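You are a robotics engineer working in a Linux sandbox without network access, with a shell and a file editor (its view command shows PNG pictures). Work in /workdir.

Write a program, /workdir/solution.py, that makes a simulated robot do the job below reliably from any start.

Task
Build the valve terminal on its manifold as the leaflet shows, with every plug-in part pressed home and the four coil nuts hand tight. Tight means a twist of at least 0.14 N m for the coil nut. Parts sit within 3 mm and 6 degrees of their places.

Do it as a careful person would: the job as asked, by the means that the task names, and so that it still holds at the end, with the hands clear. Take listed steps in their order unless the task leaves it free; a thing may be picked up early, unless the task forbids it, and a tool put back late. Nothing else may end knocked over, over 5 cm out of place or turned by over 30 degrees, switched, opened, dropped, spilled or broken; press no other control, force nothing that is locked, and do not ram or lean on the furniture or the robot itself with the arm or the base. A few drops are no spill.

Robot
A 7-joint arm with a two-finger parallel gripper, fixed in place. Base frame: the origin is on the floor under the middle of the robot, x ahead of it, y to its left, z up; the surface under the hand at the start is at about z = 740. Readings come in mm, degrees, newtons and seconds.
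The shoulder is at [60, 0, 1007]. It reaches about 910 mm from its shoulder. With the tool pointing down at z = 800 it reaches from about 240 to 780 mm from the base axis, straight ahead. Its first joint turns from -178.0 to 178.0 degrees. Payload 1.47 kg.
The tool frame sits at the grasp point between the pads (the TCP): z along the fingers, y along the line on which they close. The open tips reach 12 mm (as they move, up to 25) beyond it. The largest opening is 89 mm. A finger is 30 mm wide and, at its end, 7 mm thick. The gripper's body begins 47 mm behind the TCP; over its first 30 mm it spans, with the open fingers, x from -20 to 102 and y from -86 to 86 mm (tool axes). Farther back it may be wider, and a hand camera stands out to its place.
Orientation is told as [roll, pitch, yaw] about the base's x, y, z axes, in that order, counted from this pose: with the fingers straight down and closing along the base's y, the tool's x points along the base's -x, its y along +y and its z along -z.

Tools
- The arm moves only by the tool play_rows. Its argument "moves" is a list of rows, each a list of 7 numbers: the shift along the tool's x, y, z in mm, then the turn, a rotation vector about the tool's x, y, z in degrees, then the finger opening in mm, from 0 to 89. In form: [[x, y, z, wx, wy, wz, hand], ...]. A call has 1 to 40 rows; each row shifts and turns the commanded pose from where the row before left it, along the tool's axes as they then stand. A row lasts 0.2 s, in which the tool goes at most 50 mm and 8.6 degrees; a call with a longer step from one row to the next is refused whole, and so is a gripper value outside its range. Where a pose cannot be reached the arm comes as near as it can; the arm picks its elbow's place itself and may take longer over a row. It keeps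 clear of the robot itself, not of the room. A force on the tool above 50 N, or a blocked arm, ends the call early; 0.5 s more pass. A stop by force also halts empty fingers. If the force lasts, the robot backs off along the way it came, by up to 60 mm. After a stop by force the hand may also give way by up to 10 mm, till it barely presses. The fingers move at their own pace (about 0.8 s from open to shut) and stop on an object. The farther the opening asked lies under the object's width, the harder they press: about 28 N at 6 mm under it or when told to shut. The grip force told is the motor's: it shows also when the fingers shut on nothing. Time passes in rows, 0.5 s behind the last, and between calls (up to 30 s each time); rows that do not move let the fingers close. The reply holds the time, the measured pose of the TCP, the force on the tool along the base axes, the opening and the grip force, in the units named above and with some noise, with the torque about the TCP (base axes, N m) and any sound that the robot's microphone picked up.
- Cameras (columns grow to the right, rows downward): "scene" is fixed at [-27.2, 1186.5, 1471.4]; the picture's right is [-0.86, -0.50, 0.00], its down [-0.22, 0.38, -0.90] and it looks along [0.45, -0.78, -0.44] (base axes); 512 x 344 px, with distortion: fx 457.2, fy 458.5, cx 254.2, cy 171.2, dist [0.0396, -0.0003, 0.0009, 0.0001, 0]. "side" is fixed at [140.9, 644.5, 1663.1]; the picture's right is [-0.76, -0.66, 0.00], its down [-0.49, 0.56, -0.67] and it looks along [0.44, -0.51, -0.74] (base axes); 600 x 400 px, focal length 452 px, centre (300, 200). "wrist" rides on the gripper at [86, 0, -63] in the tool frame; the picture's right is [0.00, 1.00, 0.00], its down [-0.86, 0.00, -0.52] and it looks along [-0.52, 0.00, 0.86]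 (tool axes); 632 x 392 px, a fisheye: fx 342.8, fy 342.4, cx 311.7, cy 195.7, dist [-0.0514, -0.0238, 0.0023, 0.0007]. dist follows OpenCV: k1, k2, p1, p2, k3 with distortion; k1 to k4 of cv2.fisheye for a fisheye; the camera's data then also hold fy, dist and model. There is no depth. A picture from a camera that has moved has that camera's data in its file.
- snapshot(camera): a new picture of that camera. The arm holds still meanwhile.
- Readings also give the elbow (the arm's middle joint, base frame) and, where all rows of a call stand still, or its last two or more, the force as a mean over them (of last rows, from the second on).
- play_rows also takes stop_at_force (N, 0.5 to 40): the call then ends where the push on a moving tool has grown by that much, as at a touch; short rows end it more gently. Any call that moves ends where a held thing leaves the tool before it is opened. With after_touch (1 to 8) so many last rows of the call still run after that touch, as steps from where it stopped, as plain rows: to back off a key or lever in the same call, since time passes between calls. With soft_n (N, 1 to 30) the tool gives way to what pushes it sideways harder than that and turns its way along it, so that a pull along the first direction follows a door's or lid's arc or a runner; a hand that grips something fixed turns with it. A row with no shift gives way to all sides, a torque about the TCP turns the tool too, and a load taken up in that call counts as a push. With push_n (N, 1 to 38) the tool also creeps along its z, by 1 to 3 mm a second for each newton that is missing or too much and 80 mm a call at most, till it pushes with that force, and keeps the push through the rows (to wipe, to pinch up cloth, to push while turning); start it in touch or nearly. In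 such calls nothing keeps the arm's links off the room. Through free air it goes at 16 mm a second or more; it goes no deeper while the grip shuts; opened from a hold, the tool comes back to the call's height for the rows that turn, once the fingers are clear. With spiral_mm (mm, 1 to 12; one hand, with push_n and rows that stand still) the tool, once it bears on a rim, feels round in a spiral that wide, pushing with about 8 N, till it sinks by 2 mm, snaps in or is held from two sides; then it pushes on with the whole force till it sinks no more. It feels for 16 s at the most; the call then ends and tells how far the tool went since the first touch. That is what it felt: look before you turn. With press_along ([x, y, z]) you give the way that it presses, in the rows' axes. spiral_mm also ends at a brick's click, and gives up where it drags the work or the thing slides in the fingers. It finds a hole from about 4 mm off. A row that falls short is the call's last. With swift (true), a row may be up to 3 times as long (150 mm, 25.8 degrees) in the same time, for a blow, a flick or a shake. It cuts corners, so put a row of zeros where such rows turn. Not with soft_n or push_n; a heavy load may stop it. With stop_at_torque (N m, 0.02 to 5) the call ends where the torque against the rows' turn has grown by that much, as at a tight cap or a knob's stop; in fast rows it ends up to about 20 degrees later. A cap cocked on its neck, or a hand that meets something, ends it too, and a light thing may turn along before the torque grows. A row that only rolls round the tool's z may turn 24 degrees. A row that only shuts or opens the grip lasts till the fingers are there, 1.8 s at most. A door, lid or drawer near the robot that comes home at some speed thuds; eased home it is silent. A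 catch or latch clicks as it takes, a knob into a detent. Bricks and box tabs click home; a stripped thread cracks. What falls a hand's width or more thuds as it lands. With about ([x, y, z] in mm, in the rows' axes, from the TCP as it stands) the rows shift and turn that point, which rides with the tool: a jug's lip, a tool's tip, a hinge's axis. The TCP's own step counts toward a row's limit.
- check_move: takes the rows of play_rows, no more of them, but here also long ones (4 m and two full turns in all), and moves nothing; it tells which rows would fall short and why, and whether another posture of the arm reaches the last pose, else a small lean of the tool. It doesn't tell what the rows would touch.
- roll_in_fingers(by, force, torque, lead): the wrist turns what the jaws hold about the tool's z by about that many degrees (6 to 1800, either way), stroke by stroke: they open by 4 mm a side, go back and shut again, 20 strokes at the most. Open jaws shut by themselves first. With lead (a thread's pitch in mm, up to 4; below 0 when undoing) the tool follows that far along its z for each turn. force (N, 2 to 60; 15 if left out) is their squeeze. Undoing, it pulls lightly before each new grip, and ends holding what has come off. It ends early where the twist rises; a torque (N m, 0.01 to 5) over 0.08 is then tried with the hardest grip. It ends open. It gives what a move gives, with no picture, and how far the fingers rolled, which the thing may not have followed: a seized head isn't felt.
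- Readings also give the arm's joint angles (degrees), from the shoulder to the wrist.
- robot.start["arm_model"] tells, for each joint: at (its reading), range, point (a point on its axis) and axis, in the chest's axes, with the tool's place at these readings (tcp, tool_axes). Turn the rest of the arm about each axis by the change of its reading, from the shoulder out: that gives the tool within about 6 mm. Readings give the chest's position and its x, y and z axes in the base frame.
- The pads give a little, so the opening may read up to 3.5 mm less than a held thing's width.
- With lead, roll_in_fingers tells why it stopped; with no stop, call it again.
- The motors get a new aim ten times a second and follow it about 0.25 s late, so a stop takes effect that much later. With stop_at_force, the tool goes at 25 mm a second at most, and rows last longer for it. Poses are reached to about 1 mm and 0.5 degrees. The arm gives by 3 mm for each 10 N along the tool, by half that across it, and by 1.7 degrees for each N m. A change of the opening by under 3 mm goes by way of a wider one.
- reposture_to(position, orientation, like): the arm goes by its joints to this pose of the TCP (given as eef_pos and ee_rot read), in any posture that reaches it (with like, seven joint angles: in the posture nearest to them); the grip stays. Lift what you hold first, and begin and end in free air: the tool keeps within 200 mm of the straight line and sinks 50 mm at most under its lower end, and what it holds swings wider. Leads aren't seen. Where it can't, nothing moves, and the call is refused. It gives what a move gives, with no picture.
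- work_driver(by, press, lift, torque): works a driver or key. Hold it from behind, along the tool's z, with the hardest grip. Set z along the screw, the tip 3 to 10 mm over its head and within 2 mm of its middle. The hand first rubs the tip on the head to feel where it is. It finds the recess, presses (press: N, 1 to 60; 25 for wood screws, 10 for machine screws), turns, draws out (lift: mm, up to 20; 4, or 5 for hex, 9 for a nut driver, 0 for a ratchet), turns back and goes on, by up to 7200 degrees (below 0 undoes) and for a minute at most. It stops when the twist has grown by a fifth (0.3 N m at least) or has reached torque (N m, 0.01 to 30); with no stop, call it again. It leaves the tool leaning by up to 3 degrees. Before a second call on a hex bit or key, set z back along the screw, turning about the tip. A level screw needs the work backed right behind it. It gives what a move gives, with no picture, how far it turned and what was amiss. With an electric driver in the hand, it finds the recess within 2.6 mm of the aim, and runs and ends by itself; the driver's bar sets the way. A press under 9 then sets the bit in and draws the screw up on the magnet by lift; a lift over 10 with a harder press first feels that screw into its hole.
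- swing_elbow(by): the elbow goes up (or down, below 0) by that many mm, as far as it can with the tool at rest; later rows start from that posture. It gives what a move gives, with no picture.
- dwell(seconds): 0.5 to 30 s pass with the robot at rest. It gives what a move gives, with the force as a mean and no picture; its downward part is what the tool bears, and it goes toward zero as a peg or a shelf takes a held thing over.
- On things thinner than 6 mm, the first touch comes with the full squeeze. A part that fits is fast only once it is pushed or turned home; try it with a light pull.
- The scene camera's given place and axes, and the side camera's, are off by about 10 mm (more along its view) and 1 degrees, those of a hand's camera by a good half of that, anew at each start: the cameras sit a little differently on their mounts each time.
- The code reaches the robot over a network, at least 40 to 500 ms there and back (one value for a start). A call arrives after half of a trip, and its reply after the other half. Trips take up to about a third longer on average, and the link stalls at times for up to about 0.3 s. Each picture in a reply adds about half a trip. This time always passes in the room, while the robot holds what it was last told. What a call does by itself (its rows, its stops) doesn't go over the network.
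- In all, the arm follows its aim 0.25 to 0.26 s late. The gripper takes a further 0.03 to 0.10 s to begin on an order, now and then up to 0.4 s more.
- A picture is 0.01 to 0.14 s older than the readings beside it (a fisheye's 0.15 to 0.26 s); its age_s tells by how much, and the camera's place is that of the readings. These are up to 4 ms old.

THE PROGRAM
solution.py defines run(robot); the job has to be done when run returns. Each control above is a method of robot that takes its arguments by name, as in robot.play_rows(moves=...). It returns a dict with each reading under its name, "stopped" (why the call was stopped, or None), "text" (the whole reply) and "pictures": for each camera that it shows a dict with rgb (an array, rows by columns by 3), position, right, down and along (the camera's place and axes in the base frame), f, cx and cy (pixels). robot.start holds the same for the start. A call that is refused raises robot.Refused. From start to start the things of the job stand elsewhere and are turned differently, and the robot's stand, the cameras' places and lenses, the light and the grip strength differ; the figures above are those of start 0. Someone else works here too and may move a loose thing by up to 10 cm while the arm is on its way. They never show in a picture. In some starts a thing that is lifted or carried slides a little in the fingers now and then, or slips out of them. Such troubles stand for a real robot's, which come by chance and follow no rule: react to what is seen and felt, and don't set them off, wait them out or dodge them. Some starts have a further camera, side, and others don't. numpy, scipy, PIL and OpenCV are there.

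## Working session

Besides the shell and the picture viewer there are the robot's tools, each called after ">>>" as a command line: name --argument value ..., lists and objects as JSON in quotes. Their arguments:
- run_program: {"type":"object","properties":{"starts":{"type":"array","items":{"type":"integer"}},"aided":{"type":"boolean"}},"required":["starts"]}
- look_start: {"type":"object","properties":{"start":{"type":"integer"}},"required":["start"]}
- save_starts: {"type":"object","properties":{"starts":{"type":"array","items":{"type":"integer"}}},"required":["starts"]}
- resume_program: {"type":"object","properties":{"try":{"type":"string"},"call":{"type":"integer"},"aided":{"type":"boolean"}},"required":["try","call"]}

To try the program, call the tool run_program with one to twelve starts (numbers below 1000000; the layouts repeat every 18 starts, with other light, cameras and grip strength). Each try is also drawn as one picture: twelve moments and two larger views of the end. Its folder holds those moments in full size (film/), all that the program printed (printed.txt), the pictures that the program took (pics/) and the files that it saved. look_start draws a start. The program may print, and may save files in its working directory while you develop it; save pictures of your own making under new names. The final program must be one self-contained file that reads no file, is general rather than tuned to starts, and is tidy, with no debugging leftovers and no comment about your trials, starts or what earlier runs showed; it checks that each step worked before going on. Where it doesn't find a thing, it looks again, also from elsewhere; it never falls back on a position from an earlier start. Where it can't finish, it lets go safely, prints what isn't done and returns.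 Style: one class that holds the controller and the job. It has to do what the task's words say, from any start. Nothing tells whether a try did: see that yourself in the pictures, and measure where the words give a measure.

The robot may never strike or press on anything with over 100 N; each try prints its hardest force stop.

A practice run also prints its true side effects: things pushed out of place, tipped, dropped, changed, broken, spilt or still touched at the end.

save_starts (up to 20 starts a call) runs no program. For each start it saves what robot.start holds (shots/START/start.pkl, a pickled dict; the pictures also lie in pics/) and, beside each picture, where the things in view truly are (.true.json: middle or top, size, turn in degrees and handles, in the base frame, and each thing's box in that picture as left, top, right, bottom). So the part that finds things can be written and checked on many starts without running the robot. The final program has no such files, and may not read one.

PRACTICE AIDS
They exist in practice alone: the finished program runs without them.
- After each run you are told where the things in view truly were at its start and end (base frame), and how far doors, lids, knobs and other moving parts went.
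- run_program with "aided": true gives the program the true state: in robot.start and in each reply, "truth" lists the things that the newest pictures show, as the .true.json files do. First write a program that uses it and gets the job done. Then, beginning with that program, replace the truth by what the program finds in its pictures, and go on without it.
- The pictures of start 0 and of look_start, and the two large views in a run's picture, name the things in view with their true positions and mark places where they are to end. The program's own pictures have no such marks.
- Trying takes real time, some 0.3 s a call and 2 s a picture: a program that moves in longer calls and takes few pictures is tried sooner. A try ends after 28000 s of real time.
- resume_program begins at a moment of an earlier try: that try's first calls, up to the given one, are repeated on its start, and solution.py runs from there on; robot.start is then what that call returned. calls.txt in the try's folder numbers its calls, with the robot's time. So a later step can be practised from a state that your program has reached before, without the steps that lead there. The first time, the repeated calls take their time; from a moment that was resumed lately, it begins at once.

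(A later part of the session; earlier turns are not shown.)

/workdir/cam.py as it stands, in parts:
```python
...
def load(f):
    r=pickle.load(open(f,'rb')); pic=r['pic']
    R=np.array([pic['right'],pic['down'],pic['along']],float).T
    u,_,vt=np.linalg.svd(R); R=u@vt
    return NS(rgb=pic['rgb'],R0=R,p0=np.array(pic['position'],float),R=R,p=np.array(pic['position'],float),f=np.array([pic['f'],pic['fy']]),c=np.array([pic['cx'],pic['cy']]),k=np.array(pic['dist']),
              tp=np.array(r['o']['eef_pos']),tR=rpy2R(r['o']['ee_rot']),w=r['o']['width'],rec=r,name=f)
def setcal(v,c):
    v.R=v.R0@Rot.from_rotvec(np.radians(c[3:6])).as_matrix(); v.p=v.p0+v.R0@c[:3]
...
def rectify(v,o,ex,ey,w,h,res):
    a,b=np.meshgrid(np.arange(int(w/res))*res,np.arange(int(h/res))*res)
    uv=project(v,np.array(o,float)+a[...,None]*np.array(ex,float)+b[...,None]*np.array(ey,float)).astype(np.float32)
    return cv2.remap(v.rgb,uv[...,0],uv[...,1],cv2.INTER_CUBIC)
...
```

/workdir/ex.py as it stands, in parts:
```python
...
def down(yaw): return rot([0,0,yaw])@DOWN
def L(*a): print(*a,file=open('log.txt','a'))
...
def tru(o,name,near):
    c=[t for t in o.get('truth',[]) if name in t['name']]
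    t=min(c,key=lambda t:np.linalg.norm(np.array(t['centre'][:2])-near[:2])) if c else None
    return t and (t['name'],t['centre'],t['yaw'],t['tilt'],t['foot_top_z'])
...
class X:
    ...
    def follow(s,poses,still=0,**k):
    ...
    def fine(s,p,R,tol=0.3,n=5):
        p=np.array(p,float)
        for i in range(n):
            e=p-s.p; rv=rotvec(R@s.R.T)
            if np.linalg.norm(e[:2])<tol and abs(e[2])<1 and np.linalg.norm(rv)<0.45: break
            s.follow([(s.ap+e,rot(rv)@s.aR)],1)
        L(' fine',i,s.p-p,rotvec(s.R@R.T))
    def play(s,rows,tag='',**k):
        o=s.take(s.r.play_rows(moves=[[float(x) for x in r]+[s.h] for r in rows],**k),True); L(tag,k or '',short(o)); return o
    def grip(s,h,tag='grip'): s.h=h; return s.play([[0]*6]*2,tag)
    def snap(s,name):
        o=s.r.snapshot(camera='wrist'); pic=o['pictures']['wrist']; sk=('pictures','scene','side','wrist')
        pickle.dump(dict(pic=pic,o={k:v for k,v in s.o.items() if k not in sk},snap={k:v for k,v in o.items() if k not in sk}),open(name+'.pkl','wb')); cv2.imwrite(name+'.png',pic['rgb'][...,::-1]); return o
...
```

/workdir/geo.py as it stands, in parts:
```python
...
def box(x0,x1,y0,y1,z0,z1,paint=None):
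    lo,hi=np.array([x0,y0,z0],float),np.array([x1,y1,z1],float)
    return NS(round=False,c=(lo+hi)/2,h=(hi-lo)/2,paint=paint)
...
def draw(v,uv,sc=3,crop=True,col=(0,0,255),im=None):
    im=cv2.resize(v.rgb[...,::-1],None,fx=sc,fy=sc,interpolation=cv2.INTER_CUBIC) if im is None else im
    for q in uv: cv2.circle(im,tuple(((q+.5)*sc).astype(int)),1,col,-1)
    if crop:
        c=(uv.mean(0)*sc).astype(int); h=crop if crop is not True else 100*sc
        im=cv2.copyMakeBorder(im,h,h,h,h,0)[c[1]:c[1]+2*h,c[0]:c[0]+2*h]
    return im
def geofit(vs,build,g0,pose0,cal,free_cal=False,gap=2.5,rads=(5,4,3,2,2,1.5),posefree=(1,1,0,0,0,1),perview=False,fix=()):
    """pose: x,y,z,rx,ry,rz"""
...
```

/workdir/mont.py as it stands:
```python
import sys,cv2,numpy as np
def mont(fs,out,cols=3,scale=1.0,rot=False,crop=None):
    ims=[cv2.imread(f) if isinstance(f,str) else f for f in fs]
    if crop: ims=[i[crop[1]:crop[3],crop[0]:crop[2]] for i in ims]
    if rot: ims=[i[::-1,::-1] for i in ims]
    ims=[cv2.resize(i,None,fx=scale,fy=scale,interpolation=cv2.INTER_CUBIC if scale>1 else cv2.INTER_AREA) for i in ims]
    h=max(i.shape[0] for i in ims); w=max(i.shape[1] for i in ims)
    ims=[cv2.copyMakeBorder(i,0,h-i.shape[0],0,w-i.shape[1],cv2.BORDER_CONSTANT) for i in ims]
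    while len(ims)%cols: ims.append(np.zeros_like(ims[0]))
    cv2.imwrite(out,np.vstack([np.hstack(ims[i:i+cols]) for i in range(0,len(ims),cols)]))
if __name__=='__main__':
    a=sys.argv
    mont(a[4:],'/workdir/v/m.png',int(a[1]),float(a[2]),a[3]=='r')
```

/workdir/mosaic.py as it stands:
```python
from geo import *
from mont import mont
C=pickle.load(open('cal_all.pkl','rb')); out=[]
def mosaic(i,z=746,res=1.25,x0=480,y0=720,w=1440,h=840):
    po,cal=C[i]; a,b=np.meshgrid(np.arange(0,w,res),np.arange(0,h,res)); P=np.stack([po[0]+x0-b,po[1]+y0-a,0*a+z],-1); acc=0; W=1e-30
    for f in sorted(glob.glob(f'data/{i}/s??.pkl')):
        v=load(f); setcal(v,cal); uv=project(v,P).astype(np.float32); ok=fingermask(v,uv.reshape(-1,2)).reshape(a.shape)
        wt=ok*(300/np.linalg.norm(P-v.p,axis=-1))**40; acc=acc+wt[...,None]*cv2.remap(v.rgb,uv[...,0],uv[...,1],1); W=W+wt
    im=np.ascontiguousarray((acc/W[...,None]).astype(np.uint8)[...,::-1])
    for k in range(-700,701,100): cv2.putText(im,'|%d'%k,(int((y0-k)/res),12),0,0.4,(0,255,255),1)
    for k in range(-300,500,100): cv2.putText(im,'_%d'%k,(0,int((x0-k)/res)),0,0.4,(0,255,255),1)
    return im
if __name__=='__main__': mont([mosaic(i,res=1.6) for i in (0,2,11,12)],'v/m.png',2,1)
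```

```bash
cd /workdir && for s in 18 36 54 72 5 90 108; do echo == $s; grep -v -e '^ fine' -e '^grip' runs/012_start$s/log.txt | sed -e "s/{'push_n[^}]*}//" -e 's/ \[[^]]*\] \[[^]]*\] F/ F/' | cut -c1-330; done
```

```text
== 18
plate (0, 0, 0)  F [-1.9 0.3 8.0] T [-0.01 0.09 0.0] w 22.0 27.7  {'heard': 'snap'}
   rel [-0.3 -0.2  0.2] 2.3000000000000007
plate (1.5, 0, 0)  F [-3.0 -0.9 9.0] T [0.01 0.1 -0.02] w 22.0 27.8  {'heard': 'snap'}
   rel [-0.3 -0.2  0.2] 2.3999999999999986
plate (0, 1.5, 0)  F [-1.0 -2.7 7.6] T [-0.02 0.16 0.04] w 22.0 27.8  {'heard': 'snap'}
   rel [-0.3 -0.3  2. ] 2.3999999999999986
plate (2.5, 0, 0)  F [-4.7 0.1 7.2] T [-0.05 0.41 0.02] w 22.0 27.9  
   rel [-0.9 -0.4  3.1] 2.3000000000000043
plate (0, 2.5, 0)  F [-1.2 1.1 11.5] T [-0.02 0.25 -0.03] w 22.0 28.5  
   rel [0.4 2.8 9.8] 2.299999999999997
plate (0, 0, 4)  F [-3.2 0.2 10.2] T [0.03 0.13 -0.16] w 22.0 28.0  
   rel [-0.2 -0.2  8.2] 2.299999999999997
plate (-3.5, 0, 0)  F [-1.2 -1.0 11.7] T [-0.03 -0.08 0.0] w 22.0 28.3  
   rel [-3.8  1.   9.8] 2.4000000000000057
plate (0, 0, 0)  F [-2.3 -0.4 8.4] T [0.01 -0.06 -0.02] w 22.0 28.1  {'heard': 'snap'}
   rel [-0.2 -0.3  2. ] 2.299999999999997
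('blanking plate', [584.0, 34.0, 784.0], -90.0, 0, [774.0, 794.0])
111.80345249176025 97.9
== 36
plate (0, 0, 0)  F [-3.0 -0.2 5.7] T [-0.04 -0.03 -0.03] w 22.0 27.5 stopped in row 8: it sank and bears again or is held from two sides; the commanded pose is now the measured one {'the tool went since the first touch': [-0.4 0.1 -6.0] 'heard': 'snap' 'stopped in row 8': 'it sank and bears again or is held from two sides; the c
   rel [-0.5 -0.3  2.3] 2.700000000000003
plate (1.5, 0, 0)  F [-5.8 -0.3 7.1] T [0.0 -0.02 0.0] w 22.0 27.9 stopped in row 8: it sank and bears again or is held from two sides; the commanded pose is now the measured one {'the tool went since the first touch': [-3.1 -0.2 -5.8] 'stopped in row 8': 'it sank and bears again or is held from two sides; the commanded pose is 
   rel [-2.1 -0.5  3.7] 5.099999999999994
plate (0, 1.5, 0)  F [-1.5 -2.8 6.4] T [-0.02 -0.03 -0.03] w 22.0 28.3 stopped in row 8: it sank and bears again or is held from two sides; the commanded pose is now the measured one {'the tool went since the first touch': [-0.6 -1.7 -7.0] 'heard': 'snap' 'stopped in row 8': 'it sank and bears again or is held from two sides; th
   rel [-0.6 -0.2  2.6] 3.0999999999999943
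plate (2.5, 0, 0)  F [-0.2 -0.0 7.2] T [0.03 -0.04 -0.03] w 22.0 28.1 stopped in row 8: it sank and bears again or is held from two sides; the commanded pose is now the measured one {'the tool went since the first touch': [-3.6 -0.3 -7.9] 'heard': 'snap' 'stopped in row 8': 'it sank and bears again or is held from two sides; the
   rel [-0.6  0.   2.4] 5.199999999999989
plate (0, 2.5, 0)  F [-1.2 -2.7 7.7] T [-0.01 0.01 -0.03] w 22.0 27.6 stopped in row 8: it sank and bears again or is held from two sides; the commanded pose is now the measured one {'the tool went since the first touch': [-0.8 -2.1 -7.3] 'heard': 'snap' 'stopped in row 8': 'it sank and bears again or is held from two sides; the
   rel [-0.6 -0.5  2.3] 3.9000000000000057
plate (0, 0, 4)  F [-1.7 -1.4 7.2] T [-0.02 -0.02 -0.03] w 22.0 28.0 stopped in row 8: it sank and bears again or is held from two sides; the commanded pose is now the measured one {'the tool went since the first touch': [-0.6 -0.6 -6.5] 'heard': 'snap' 'stopped in row 8': 'it sank and bears again or is held from two sides; the 
   rel [-0.6 -0.7  2.3] 8.299999999999997
plate (-3.5, 0, 0)  F [-0.2 0.1 7.3] T [0.02 -0.03 0.02] w 22.0 27.8 stopped in row 8: it sank and bears again or is held from two sides; the commanded pose is now the measured one {'the tool went since the first touch': [5.0 -0.9 -7.9] 'heard': 'snap' 'stopped in row 8': 'it sank and bears again or is held from two sides; the c
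   rel [-0.2 -0.3  2.2] 7.099999999999994
plate (0, 0, 0)  F [-2.7 0.1 6.9] T [0.04 -0.03 0.0] w 22.0 27.8 stopped in row 8: it sank and bears again or is held from two sides; the commanded pose is now the measured one {'the tool went since the first touch': [-0.7 -0.1 -5.9] 'heard': 'snap' 'stopped in row 8': 'it sank and bears again or is held from two sides; the comm
   rel [-0.4 -0.3  2.2] 2.8000000000000114
('blanking plate', [584.0, 34.0, 784.0], -90.0, 0, [774.0, 794.0])
130.73945212364197 124.3
== 54
silencer (0, 0, 0)  F [-2.4 -0.8 7.6] T [0.02 0.12 0.02] w 15.9 28.0  {'heard': 'snap'}
   rel [-0.1 -0.1 -1. ] 2.5
silencer (1.5, 0, 0)  F [-1.6 0.3 6.9] T [0.04 -0.16 0.0] w 15.9 28.0  
   rel [-0.3 -0.1  3. ] 2.3999999999999986
silencer (0, 1.5, 0)  F [-1.8 -1.6 6.2] T [0.04 -0.05 -0.03] w 15.9 27.7  {'heard': 'snap'}
   rel [-0.4  0.  -0.8] 2.5
silencer (2.5, 0, 0)  F [-3.2 0.1 10.0] T [-0.02 0.18 0.03] w 15.9 27.8  
   rel [ 1.6 -0.3  8.8] 2.5
silencer (0, 2.5, 0)  F [-0.6 -1.6 5.6] T [-0.08 -0.11 0.0] w 15.9 28.1  
   rel [0.2 0.4 0.2] 2.5
silencer (0, 0, 4)  F [-2.1 0.4 7.5] T [0.03 0.09 -0.05] w 15.9 27.9  {'heard': 'snap'}
   rel [-0.1 -0.3 -0.9] 2.5999999999999943
silencer (-3.5, 0, 0)  F [0.6 0.1 6.3] T [-0.03 0.14 0.01] w 15.9 27.6  {'heard': 'snap'}
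   rel [-0.3 -0.5 -0.7] 2.5
silencer (0, 0, 0)  F [-2.2 -0.2 7.3] T [-0.1 0.09 -0.01] w 15.9 27.7  {'heard': 'snap'}
   rel [-0.2 -0.3 -0.9] 2.5999999999999943
('silencer', [562.0, -101.0, 786.0], 30.0, 0, [762.0, 810.0])
86.82565665245056 96.0
== 72
silencer (0, 0, 0)  F [-1.4 -0.2 5.1] T [0.03 0.0 0.03] w 16.1 27.9 stopped in row 8: it sank and bears again or is held from two sides; the commanded pose is now the measured one {'the tool went since the first touch': [-0.4 0.1 -9.2] 'heard': 'snap' 'stopped in row 8': 'it sank and bears again or is held from two sides; the co
   rel [ 0.4 -0.3 -1.4] 2.799999999999997
silencer (1.5, 0, 0)  F [-2.2 1.2 6.1] T [0.01 -0.01 0.0] w 16.1 27.8 stopped in row 8: it sank and bears again or is held from two sides; the commanded pose is now the measured one {'the tool went since the first touch': [-1.2 0.5 -10.0] 'heard': 'snap' 'stopped in row 8': 'it sank and bears again or is held from two sides; the
   rel [ 0.4 -0.2 -1.2] 3.6000000000000014
silencer (0, 1.5, 0)  F [-0.2 -1.0 4.6] T [0.0 -0.01 -0.01] w 16.1 27.7 stopped in row 8: it sank and bears again or is held from two sides; the commanded pose is now the measured one {'the tool went since the first touch': [0.5 -0.2 -0.7] 'heard': 'snap' 'stopped in row 8': 'it sank and bears again or is held from two sides; th
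   rel [ 0.4 -0.3 -1.4] 2.8000000000000043
silencer (2.5, 0, 0)  F [-1.0 0.3 7.1] T [-0.03 -0.03 0.0] w 16.1 28.3 stopped in row 8: it sank and bears again or is held from two sides; the commanded pose is now the measured one {'the tool went since the first touch': [-3.0 -0.3 -11.5] 'heard': 'snap' 'stopped in row 8': 'it sank and bears again or is held from two sides; t
   rel [ 0.3  0.  -1.4] 6.0
silencer (0, 2.5, 0)  F [-1.1 -0.8 6.0] T [0.02 -0.02 0.0] w 16.1 27.3 stopped in row 8: it sank and bears again or is held from two sides; the commanded pose is now the measured one {'the tool went since the first touch': [-0.4 -2.6 -11.6] 'heard': 'snap' 'stopped in row 8': 'it sank and bears again or is held from two sides; t
   rel [ 0.1 -0.1 -1.4] 3.5
silencer (0, 0, 4)  F [-1.1 0.0 4.5] T [-0.01 -0.04 -0.04] w 16.1 27.6 stopped in row 8: it sank and bears again or is held from two sides; the commanded pose is now the measured one {'the tool went since the first touch': [0.2 -0.4 -0.7] 'heard': 'snap' 'stopped in row 8': 'it sank and bears again or is held from two sides; the
   rel [ 0.3 -0.4 -1.3] 2.5999999999999943
silencer (-3.5, 0, 0)  F [0.5 0.4 5.6] T [-0.05 -0.03 -0.01] w 16.1 27.9 stopped in row 8: it sank and bears again or is held from two sides; the commanded pose is now the measured one {'the tool went since the first touch': [2.0 -0.2 -9.9] 'heard': 'snap' 'stopped in row 8': 'it sank and bears again or is held from two sides; t
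   rel [ 0.  -0.5 -1.2] 3.5999999999999943
silencer (0, 0, 0)  F [-1.2 -0.2 4.2] T [0.01 0.03 -0.03] w 16.1 28.0 stopped in row 8: it sank and bears again or is held from two sides; the commanded pose is now the measured one {'the tool went since the first touch': [-0.4 -0.2 -0.7] 'heard': 'snap' 'stopped in row 8': 'it sank and bears again or is held from two sides; the
   rel [ 0.2 -0.4 -1.4] 2.700000000000003
('silencer', [562.0, -101.0, 786.0], 41.0, 0, [762.0, 810.0])
95.17754483222961 101.1
== 5
gauge (0, 0, 0)  F [-0.5 1.0 3.8] T [0.0 0.01 -0.03] w 39.5 28.3 stopped in row 8: it sank and bears again or is held from two sides; the commanded pose is now the measured one {'the tool went since the first touch': [0.4 0.0 -0.7] 'heard': 'snap' 'stopped in row 8': 'it sank and bears again or is held from two sides; the comman
   rel [ 0.1  0.3 -0.4] 2.700000000000003
gauge (1.5, 0, 0)  F [-2.5 1.0 5.7] T [0.02 0.02 0.01] w 39.5 27.8 stopped in row 8: it sank and bears again or is held from two sides; the commanded pose is now the measured one {'the tool went since the first touch': [-0.5 0.0 -9.5] 'heard': 'snap' 'stopped in row 8': 'it sank and bears again or is held from two sides; the com
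   rel [ 0.1  0.4 -0.7] 2.9999999999999964
gauge (0, 1.5, 0)  F [-1.3 -0.5 3.5] T [-0.02 -0.01 0.01] w 39.5 27.5 stopped in row 8: it sank and bears again or is held from two sides; the commanded pose is now the measured one {'the tool went since the first touch': [-0.1 -0.7 -0.8] 'heard': 'snap' 'stopped in row 8': 'it sank and bears again or is held from two sides; the
   rel [ 0.4  0.6 -0.8] 2.5
gauge (2.5, 0, 0)  F [-2.9 1.0 5.5] T [0.0 -0.03 -0.02] w 39.5 28.0 stopped in row 8: it sank and bears again or is held from two sides; the commanded pose is now the measured one {'the tool went since the first touch': [-1.7 0.6 -10.4] 'heard': 'snap' 'stopped in row 8': 'it sank and bears again or is held from two sides; the c
   rel [ 0.1  0.3 -0.6] 3.200000000000003
gauge (0, 2.5, 0)  F [-1.4 -2.2 3.8] T [0.01 0.04 -0.03] w 39.5 28.1 stopped in row 8: it sank and bears again or is held from two sides; the commanded pose is now the measured one {'the tool went since the first touch': [-0.2 -0.7 -0.8] 'heard': 'snap' 'stopped in row 8': 'it sank and bears again or is held from two sides; the 
   rel [ 0.4  0.6 -0.8] 2.799999999999997
gauge (0, 0, 4)  F [-1.8 0.2 4.0] T [0.0 -0.01 0.03] w 39.5 28.8 stopped in row 8: it sank and bears again or is held from two sides; the commanded pose is now the measured one {'the tool went since the first touch': [0.2 0.4 -0.8] 'heard': 'snap' 'stopped in row 8': 'it sank and bears again or is held from two sides; the comman
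   rel [ 0.2  0.5 -0.7] 2.5999999999999943
gauge (-3.5, 0, 0)  F [-0.7 0.0 6.3] T [0.0 -0.06 -0.02] w 39.5 28.2 stopped in row 8: it sank and bears again or is held from two sides; the commanded pose is now the measured one {'the tool went since the first touch': [2.6 -0.1 -11.8] 'heard': 'snap' 'stopped in row 8': 'it sank and bears again or is held from two sides; the 
   rel [-0.1  0.3 -0.9] 4.799999999999997
gauge (0, 0, 0)  F [0.1 1.2 3.6] T [0.05 -0.08 0.05] w 39.5 28.0 stopped in row 8: it sank and bears again or is held from two sides; the commanded pose is now the measured one {'the tool went since the first touch': [0.0 0.4 -0.7] 'heard': 'snap' 'stopped in row 8': 'it sank and bears again or is held from two sides; the comman
   rel [ 0.   0.3 -0.7] 2.5999999999999943
None
93.30996108055115 92.3
== 90
valve (0, 0, 0)  F [-2.2 0.1 6.9] T [-0.06 -0.04 -0.25] w 22.3 27.7  {'heard': 'snap'}
   rel [-0.1 -0.2  0.3] 2.400000000000002
('air valve', [584.0, -12.0, 802.0], -90.0, 0, [774.0, 830.0])
coil (0, 0, 0)  F [-0.7 -0.1 1.0] T [-0.05 0.08 -0.02] w 24.0 26.2  
   rel [0.3 0.  0.3] 3.1999999999999957
('solenoid coil', [604.0, -12.0, 809.0], -90.0, 0, [796.0, 822.0])
('air valve', [584.0, -12.0, 802.0], -90.0, 0, [774.0, 830.0])
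nut (0, 0, 0)  F [-0.3 0.3 1.8] T [0.09 -0.09 -0.02] w 21.4 26.7  
   rel [-0.1 -0.3 -0.4] 2.6000000000000085
roll 0.2 F [1.8 0.5 1.5] T [-0.01 0.03 0.02] w 21.4 27.0 it has come off its thread and is still held {'heard': 'pop' 'fingers rolled': 87.0 'strokes': 2} 88.4
('coil nut', [599.0, -12.0, 835.0], -73.0, 0, [829.0, 841.0]) ('air valve', [584.0, -12.0, 802.0], -90.0, 0, [774.0, 830.0])
roll 0.2 F [0.1 0.3 0.1] T [0.03 0.02 -0.01] w 32.2 0.0  {'fingers rolled': 970.0 'strokes': 6} 148.3
('coil nut', [599.0, -13.0, 831.0], 38.0, 0, [825.0, 837.0]) ('air valve', [584.0, -12.0, 802.0], -91.0, 0, [774.0, 829.0])
roll 0.2 F [1.4 -0.3 0.3] T [-0.04 -0.02 0.03] w 21.3 26.6 it has come off its thread and is still held {'heard': 'snap' 'fingers rolled': 938.0 'strokes': 8} 219.9
('coil nut', [599.0, -13.0, 828.0], 170.0, 0, [822.0, 834.0]) ('air valve', [584.0, -12.0, 802.0], -91.0, 0, [774.0, 830.0])
roll 0.2 F [0.1 0.2 0.0] T [0.0 0.0 0.04] w 32.5 0.1 the twist at the wrist rose to the torque asked for {'fingers rolled': 2.0 'strokes': 2} 231.5
('coil nut', [599.0, -12.0, 828.0], 170.0, 0, [822.0, 834.0]) ('air valve', [584.0, -12.0, 802.0], -91.0, 0, [774.0, 830.0])
roll 0.3 F [0.1 0.5 0.0] T [0.05 0.02 0.01] w 21.4 27.6 it has come off its thread and is still held {'heard': 'pop' 'fingers rolled': 200.0 'strokes': 3} 249.0
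('coil nut', [599.0, -12.0, 828.0], 170.0, 0, [822.0, 834.0]) ('air valve', [584.0, -12.0, 802.0], -91.0, 0, [774.0, 830.0])
roll 0.45 F [-0.2 -0.1 0.0] T [0.01 0.02 0.02] w 33.0 0.0 it turns too hard or the strokes slip at about 0.28 N m {'heard': 'snap' 'fingers rolled': 373.0 'strokes': 7} 299.4
('coil nut', [599.0, -13.0, 828.0], 167.0, 0, [822.0, 834.0]) ('air valve', [584.0, -12.0, 802.0], -91.0, 0, [774.0, 830.0])
roll 0.7 F [-0.5 -0.1 -0.3] T [0.0 -0.01 0.02] w 21.7 27.2 it has come off its thread and is still held {'heard': 'pop' 'fingers rolled': 343.0 'strokes': 7} 342.5
('coil nut', [599.0, -13.0, 828.0], 167.0, 0, [822.0, 834.0]) ('air valve', [584.0, -12.0, 802.0], -91.0, 0, [774.0, 830.0])
330.1076753139496 342.5
== 108
valve (0, 0, 0)  F [-2.3 0.4 7.2] T [-0.01 0.14 -0.01] w 22.0 27.9  {'heard': 'snap'}
   rel [ 0.1 -0.3 -0.3] 2.3000000000000007
('air valve', [584.0, -12.0, 802.0], -90.0, 0, [774.0, 830.0])
coil (0, 1.5, 0)  F [-0.8 -1.2 2.5] T [0.05 -0.02 -0.01] w 23.9 28.3 stopped in row 12: it sank and bears again or is held from two sides; the commanded pose is now the measured one {'the tool went since the first touch': [-0.9 -1.0 -24.1] 'stopped in row 12': 'it sank and bears again or is held from two sides; the commanded pos
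   rel [-0.5 -0.5 -0.1] 4.700000000000003
('solenoid coil', [603.0, -13.0, 809.0], -90.0, 0, [796.0, 822.0])
('air valve', [584.0, -12.0, 802.0], -90.0, 0, [774.0, 830.0])
nut (0, 0, 0)  F [-0.7 -1.1 2.0] T [-0.01 0.04 -0.01] w 21.2 28.4  
   rel [ 0.  -0.2 -0.3] 2.299999999999997
81.10017347335815 67.6
```

```bash
cd /workdir
cat > solution.py <<'EOF'
import sys,os; sys.path.insert(0,'/workdir')
from ex import *
def run(robot):
    robot.start=robot.dwell(seconds=0.5); M=np.array([584.2,34.0]); xy=M+[15,-46]; Z=[[0]*6]
    t0=time.time(); d=X(robot); z=774+55+2.5+25
    def roll(a,dz=0,step=23,**k):
        n=int(np.ceil(abs(a)/step)); return d.play([[0,0,dz/n,0,0,a/n]]*n+Z*2,'roll %d'%a,**k)
    for of in (3,2,1.3,0):
        d.follow([(d.p+[0,0,6],d.R)]); roll(-(345-d.wind)); R=down(345+np.degrees(np.arctan2(xy[1],xy[0]-60)))
        d.fine([xy[0]+of,xy[1],z+2],R); d.play(Z*6,'touch %s'%of,push_n=3); z0=d.p[2]
        roll(330,push_n=3,stop_at_torque=0.12); L('  dz',d.p[2]-z0,tru(d.snap('n'),'nut',xy))
        if z0-d.p[2]>0.6: break
    for k in range(7):
        d.grip(32); roll(-(345-d.wind)); d.fine([xy[0],xy[1],774+50+25],R,0.25); d.grip(0); z0=d.p[2]
        o=roll(330,step=23 if k<4 else 8,push_n=3,stop_at_torque=0.2); L('  dz',d.p[2]-z0,tru(d.snap('n'),'nut',xy),d.o['time_s'])
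        if o['stopped']: break
    for k in range(3): o=roll(12,step=2,stop_at_torque=0.2)
    d.play(Z*8,'press',push_n=12); d.grip(32); d.follow([(d.p+[0,0,60],d.R)]); o=d.snap('n'); L(tru(o,'nut',xy),tru(o,'valve',xy))
EOF
```

```text
(no output)
```

>>> resume_program --try "012_start108" --call 45 --aided true

```text
start 108: the program crashed; ended at 156 s after 52 calls; force stops 0; side effects: vt nut is still touched; picture: runs/013_start108/film.png
truly, at the start (base frame, mm): solenoid coil middle [681.0, -116.0, 753.0], turned 56.0 degrees; solenoid coil middle [690.0, -33.0, 753.0], turned -153.0 degrees; solenoid coil middle [832.0, -390.0, 753.0], turned 35.0 degrees; solenoid coil middle [835.0, -301.0, 753.0], turned -18.0 degrees; air valve middle [700.0, 132.0, 768.0], turned 35.0 degrees; coil nut middle [751.0, -84.0, 746.0], turned 15.0 degrees; air valve middle [670.0, 287.0, 772.0], turned 161.0 degrees; coil nut middle [683.0, 61.0, 746.0], turned 144.0 degrees; air valve middle [364.0, 317.0, 768.0], turned 44.0 degrees; coil nut middle [627.0, -278.0, 750.0], turned -140.0 degrees; air valve middle [689.0, 527.0, 768.0], turned 50.0 degrees; coil nut middle [448.0, -45.0, 746.0], turned 13.0 degrees; blanking plate middle [478.0, 27.0, 750.0], turned 90.0 degrees; bus module middle [658.0, 210.0, 769.0], turned 117.0 degrees; silencer middle [533.0, -101.0, 770.0], turned -104.0 degrees; silencer middle [469.0, -265.0, 764.0], turned 42.0 degrees
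truly, at the end (base frame, mm): solenoid coil middle [681.0, -116.0, 753.0], turned 56.0 degrees; solenoid coil middle [604.0, -12.0, 809.0], turned -82.0 degrees; solenoid coil middle [832.0, -390.0, 753.0], turned 35.0 degrees; solenoid coil middle [835.0, -301.0, 753.0], turned -18.0 degrees; air valve middle [700.0, 132.0, 768.0], turned 35.0 degrees; coil nut middle [751.0, -84.0, 746.0], turned 15.0 degrees; air valve middle [670.0, 287.0, 772.0], turned 161.0 degrees; coil nut middle [683.0, 61.0, 746.0], turned 144.0 degrees; air valve middle [584.0, -12.0, 802.0], turned -91.0 degrees; coil nut middle [627.0, -278.0, 750.0], turned -140.0 degrees; air valve middle [689.0, 527.0, 768.0], turned 50.0 degrees; coil nut middle [599.0, -12.0, 829.0], turned 177.0 degrees; blanking plate middle [478.0, 27.0, 750.0], turned 90.0 degrees; bus module middle [658.0, 210.0, 769.0], turned 117.0 degrees; silencer middle [533.0, -101.0, 770.0], turned -104.0 degrees; silencer middle [469.0, -265.0, 764.0], turned 42.0 degrees
Traceback (most recent call last):
  File "solution.py", line 15, in run
    o=roll(330,step=23 if k<4 else 8,push_n=3,stop_at_torque=0.2); L('  dz',d.p[2]-z0,tru(d.snap('n'),'nut',xy),d.o['time_s'])
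  File "solution.py", line 7, in roll
    n=int(np.ceil(abs(a)/step)); return d.play([[0,0,dz/n,0,0,a/n]]*n+Z*2,'roll %d'%a,**k)
                                        ~~~~~~^^^^^^^^^^^^^^^^^^^^^^^^^^^^^^^^^^^^^^^^^^^^
  File "/workdir/ex.py", line 52, in play
    o=s.take(s.r.play_rows(moves=[[float(x) for x in r]+[s.h] for r in rows],**k),True); L(tag,k or '',short(o)); return o
             ~~~~~~~~~~~~~^^^^^^^^^^^^^^^^^^^^^^^^^^^^^^^^^^^^^^^^^^^^^^^^^^^^^^^
Refused: the rows must be a list of 1 to 40 entries
```

```bash
cd /workdir && grep -v -e '^roll -' -e 'w 3[12]\.' runs/013_start108/log.txt | sed -e "s/{'push_n[^}]*}//" -e "s/; the commanded[^{]*//" -e "s/'stopped in row[^}]*//" | cut -c1-220
```

```text
 fine 4 [0.7 0.  0.9] [ 0.07 -0.12  0.18]
touch 3  [601.0 -11.5 859.2] [0.1 0.1 -16.1] F [-0.5 -0.5 3.5] T [-0.09 -0.01 -0.01] w 22.1 27.4  
roll 330  [600.3 -12.4 857.3] [0.1 0.1 13.6] F [-1.0 -2.0 2.9] T [-0.11 0.07 0.01] w 22.1 27.3  
  dz -1.900000000000091 ('coil nut', [602.0, -12.0, 835.0], 49.0, 3, [828.0, 841.0])
 fine 4 [-0.9  0.1  0.2] [ 0.    0.   -0.03]
grip  [598.4 -12.0 849.2] [0.0 0.0 -16.3] F [-0.2 0.2 0.1] T [0.03 -0.02 0.0] w 21.2 27.6  
roll 330  [598.6 -12.5 847.6] [0.1 0.2 13.5] F [-2.1 -1.0 3.4] T [0.0 0.02 0.0] w 21.2 28.2  
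  dz -1.6000000000000227 ('coil nut', [600.0, -12.0, 833.0], 85.0, 1, [827.0, 839.0]) 101.3
 fine 1 [-0.2  0.1 -0.8] [ 0.06  0.19 -0.03]
grip  [598.9 -12.2 848.2] [-0.1 0.2 -16.4] F [-0.3 -0.8 0.1] T [-0.02 0.03 -0.01] w 21.4 27.8  
roll 330  [598.9 -12.5 847.4] [0.0 -0.2 13.5] F [-1.0 -0.1 2.9] T [-0.01 0.02 -0.05] w 21.2 28.1  
  dz -0.8000000000000682 ('coil nut', [599.0, -12.0, 832.0], 116.0, 0, [826.0, 838.0]) 113.9
 fine 4 [-0.3 -0.9 -0.1] [ 0.1  -0.03  0.37]
grip  [599.0 -12.6 848.8] [0.1 0.0 -15.9] F [0.5 0.9 0.0] T [0.06 0.0 -0.04] w 21.5 27.7  
roll 330  [598.9 -12.4 847.7] [0.2 -0.3 13.8] F [-0.9 0.8 2.8] T [0.02 0.03 0.0] w 21.0 28.3  
  dz -1.099999999999909 ('coil nut', [599.0, -12.0, 830.0], 147.0, 0, [824.0, 836.0]) 130.9
 fine 1 [ 0.2  0.  -0.2] [ 0.22  0.04 -0.03]
grip  [598.8 -12.1 848.7] [0.1 0.2 -16.3] F [-1.1 -1.2 0.4] T [-0.03 0.02 -0.02] w 21.3 28.2  
roll 330  [598.6 -12.5 847.5] [0.0 0.2 13.5] F [-2.2 -1.1 1.7] T [0.04 0.03 -0.01] w 21.3 27.7  
  dz -1.2000000000000455 ('coil nut', [599.0, -12.0, 829.0], 177.0, 0, [823.0, 835.0]) 143.5
 fine 4 [0.3 0.3 0.5] [-0.06 -0.19  0.17]
grip  [599.3 -12.2 849.5] [0.0 -0.2 -16.2] F [-0.4 -1.2 -0.1] T [-0.03 0.0 -0.01] w 21.3 27.4  
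```

```bash
cd /workdir
cat > t1.py <<'EOF'
from geo import *
from mont import mont
cal=np.load('cal0b.npy'); ims=[]
for nm,P in (('valve',[364,317,765]),('coil',[690,-33,753]),('bus',[658,211,769]),('sil',[469,-265,764])):
    for f in sorted(glob.glob(f'runs/003_start0/{nm}[0-9].pkl'))[:4]:
        v=load(f); setcal(v,cal); P=np.array(P,float)
        a=(P-v.p)/np.linalg.norm(P-v.p); ex=np.cross(a,[0,0,1]); ex/=np.linalg.norm(ex); ey=np.cross(a,ex); s=45 if nm in('valve','bus') else 30
        ims.append(rectify(v,P-ex*s-ey*s,ex,ey,2*s,2*s,s/120)[...,::-1])
mont(ims,'v/m.png',6,1)
from mosaic import mosaic
mont([mosaic(i,res=1.5,x0=450,h=780,y0=640,w=1280) for i in (0,)],'v/m2.png',1,1)
EOF
python3 t1.py
```

```text
(no output)
```

View /workdir/v/m.png

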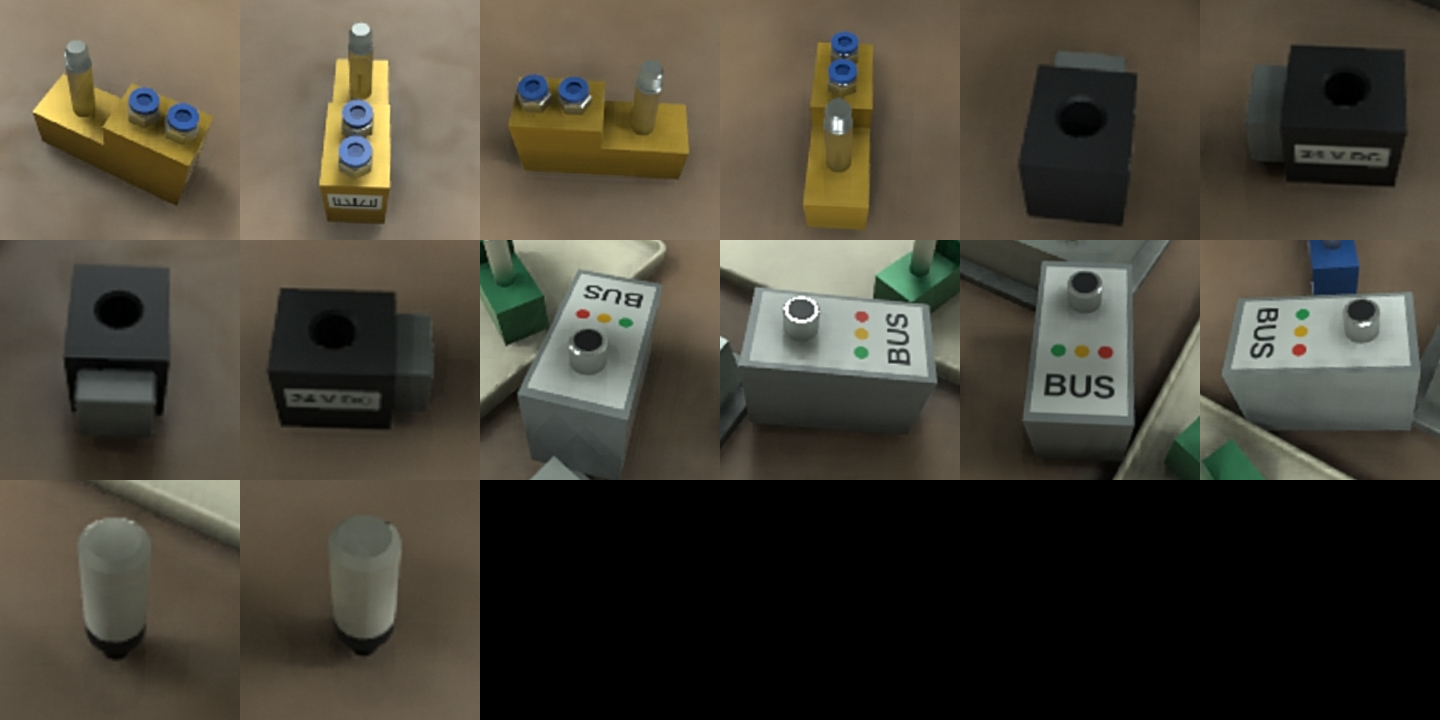

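View /workdir/v/m2.png

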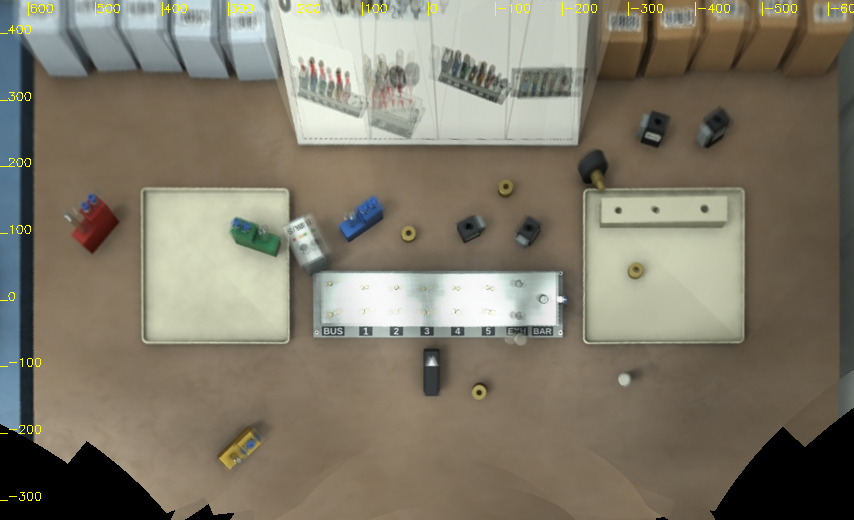

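```bash
cd /workdir && cat > t1.py <<'EOF'
from geo import *
from mont import mont
import io,contextlib
np.set_printoptions(suppress=True,linewidth=200,precision=1)
C=pickle.load(open('cal_all.pkl','rb')); ims=[]
def tray(g): return [box(-g.a,g.a,-g.b,g.b,0,4),box(-g.a,-g.a+g.t,-g.b,g.b,4,g.h),box(g.a-g.t,g.a,-g.b,g.b,4,g.h),box(-g.a,g.a,-g.b,-g.b+g.t,4,g.h),box(-g.a,g.a,g.b-g.t,g.b,4,g.h)],[]
def rack(g): return [box(g.x0,g.x1,-g.w,g.w,4,g.H)],[]
def sheet(g): return [box(0,g.L,-g.W,g.W,-2,0)],[]
def go(lay,names,build,g,pose,pf,rads=(10,8,6,4,3,2,2)):
    po,cal=C[lay]; vs=[load(f'data/{lay}/{n}.pkl') for n in names.split()]
    pose=np.array(pose,float); pose[:2]+=po[:2]
    r=geofit(vs,build,g,pose,cal,gap=5,posefree=pf,rads=rads); print(r[1][:2]-po[:2])
    ims.extend(draw(v,v.uv,1,False) for v in vs[:2])
go(0,'s05 s11 s04 s06 s10 s12 c0 c1',tray,dict(a=115,b=110,t=4,h=10),[50,320,740,0,0,0],(1,1,0,0,0,1))
go(0,'s01 s15 s00 s02 s14 s16 c4 c5',tray,dict(a=115,b=120,t=4,h=10),[50,-352,740,0,0,0],(1,1,0,0,0,1))
go(0,'s01 s15 s00 s02 s14 s16 l0 l1',rack,dict(x0=60,x1=95,w=92,H=18),[50,-352,740,0,0,0],(0,0,0,0,0,0))
go(0,'l0 s03 s13 s02 s04 s12 s14 s01 s05 s11 s15',sheet,dict(L=297,W=210),[229,-18,742,0,-58,0],(1,1,0,0,1,1))
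mont(ims,'v/m.png',4,0.7)
EOF
python3 t1.py
```

```text
{'a': 115.7, 'b': 108.17, 't': -0.18, 'h': 7.88}
pose [634.6 348.7 740.    0.    0.    0.1] cal [-4.2  3.8  7.7 -0.1  0.1 -0.3]
med [0.3, 0.28, 1.01, 0.51, 0.23, 0.66, 1.2, 1.27]
[ 51.7 314.5]
{'a': 115.06, 'b': 121.08, 't': -0.46, 'h': 7.04}
pose [ 634.4 -322.4  740.     0.     0.     0.2] cal [-4.2  3.8  7.7 -0.1  0.1 -0.3]
med [0.28, 0.4, 0.54, 0.62, 0.42, 2.0, 0.97, 0.52]
[  51.6 -356.6]
{'x0': 60.14, 'x1': 96.77, 'w': 92.71, 'H': 19.51}
pose [ 632.8 -317.8  740.     0.     0.     0. ] cal [-4.2  3.8  7.7 -0.1  0.1 -0.3]
med [0.24, 0.14, 0.11, 0.11, 0.37, 0.26, 0.57, 0.25]
[  50. -352.]
{'L': 296.42, 'W': 210.35}
pose [819.8  18.2 742.    0.  -61.4  -0.2] cal [-4.2  3.8  7.7 -0.1  0.1 -0.3]
med [0.39, 0.15, 0.22, 0.16, 0.14, 0.27, 0.29, 0.18, 0.49, 0.09, 0.15]
[237.  -16.1]
```

View /workdir/v/m.png

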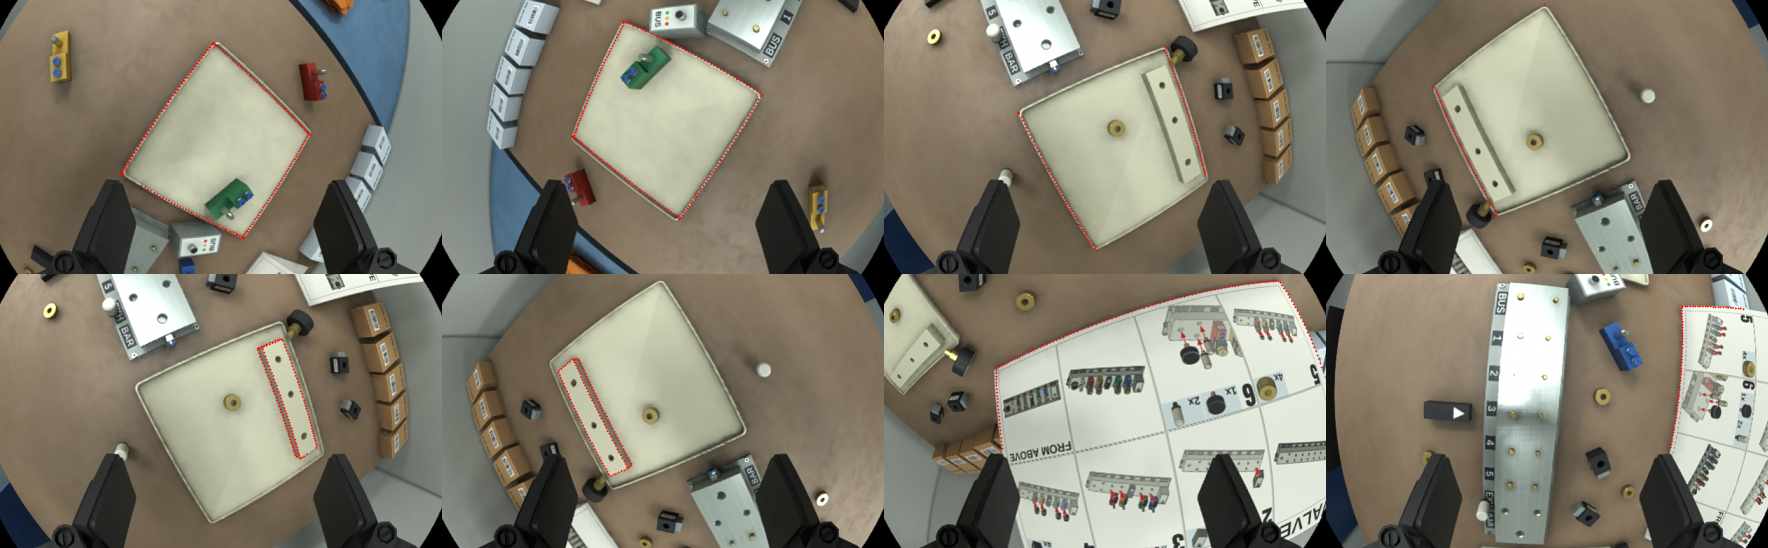

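```bash
cd /workdir && cat > t1.py <<'EOF'
from geo import *
from mont import mont
C=pickle.load(open('cal_all.pkl','rb')); po,cal=C[0]; ims=[]
# vertical rectification of the left tray's side next to the manifold, and its cross-section
for f in ['runs/010_start0/plate_above.pkl','runs/010_start0/valve_after.pkl','data/0/c0.pkl','data/0/s05.pkl','data/0/s06.pkl','data/0/s11.pkl']:
    v=load(f); setcal(v,cal); y0=348.7-109
    P=np.array([634.6-115,y0,745]); a=(P-v.p)/np.linalg.norm(P-v.p); ex=np.cross(a,[0,0,1]); ex/=np.linalg.norm(ex); ey=np.cross(a,ex)
    im=rectify(v,P-ex*30-ey*30,ex,ey,60,60,0.15)[...,::-1].copy()
    def pr(Q):
        d=Q-v.p; d=v.p+d*((P-v.p)@a)/(d@a)-P; return int((d@ex+30)/.15),int((d@ey+30)/.15)
    for dx,dy,z,c in((0,0,740,(0,0,255)),(0,0,750,(0,255,0)),(4,4,750,(255,0,0)),(4,4,744,(0,255,255))):
        for t in range(8,30,3):
            for q in([dx+t,dy,0],[dx,dy+t,0]): cv2.circle(im,pr(np.array([P[0],P[1],z])+q),1,c,-1)
    ims.append(im)
for f in('data/0/s01.pkl','data/0/s05.pkl'):
    v=load(f); setcal(v,cal); y=-560 if '01' in f else 200
    im=rectify(v,[po[0]+335,po[1]+y+400,940],[0,-1,0],[0,0,-1],400,220,1)[...,::-1].copy()
    for z in range(740,940,20): cv2.putText(im,'_%d'%(z-740),(0,940-z),0,.35,(0,255,255))
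    ims.append(im)
mont(ims,'v/m.png',4,0.9)
EOF
python3 t1.py
```

```text
(no output)
```

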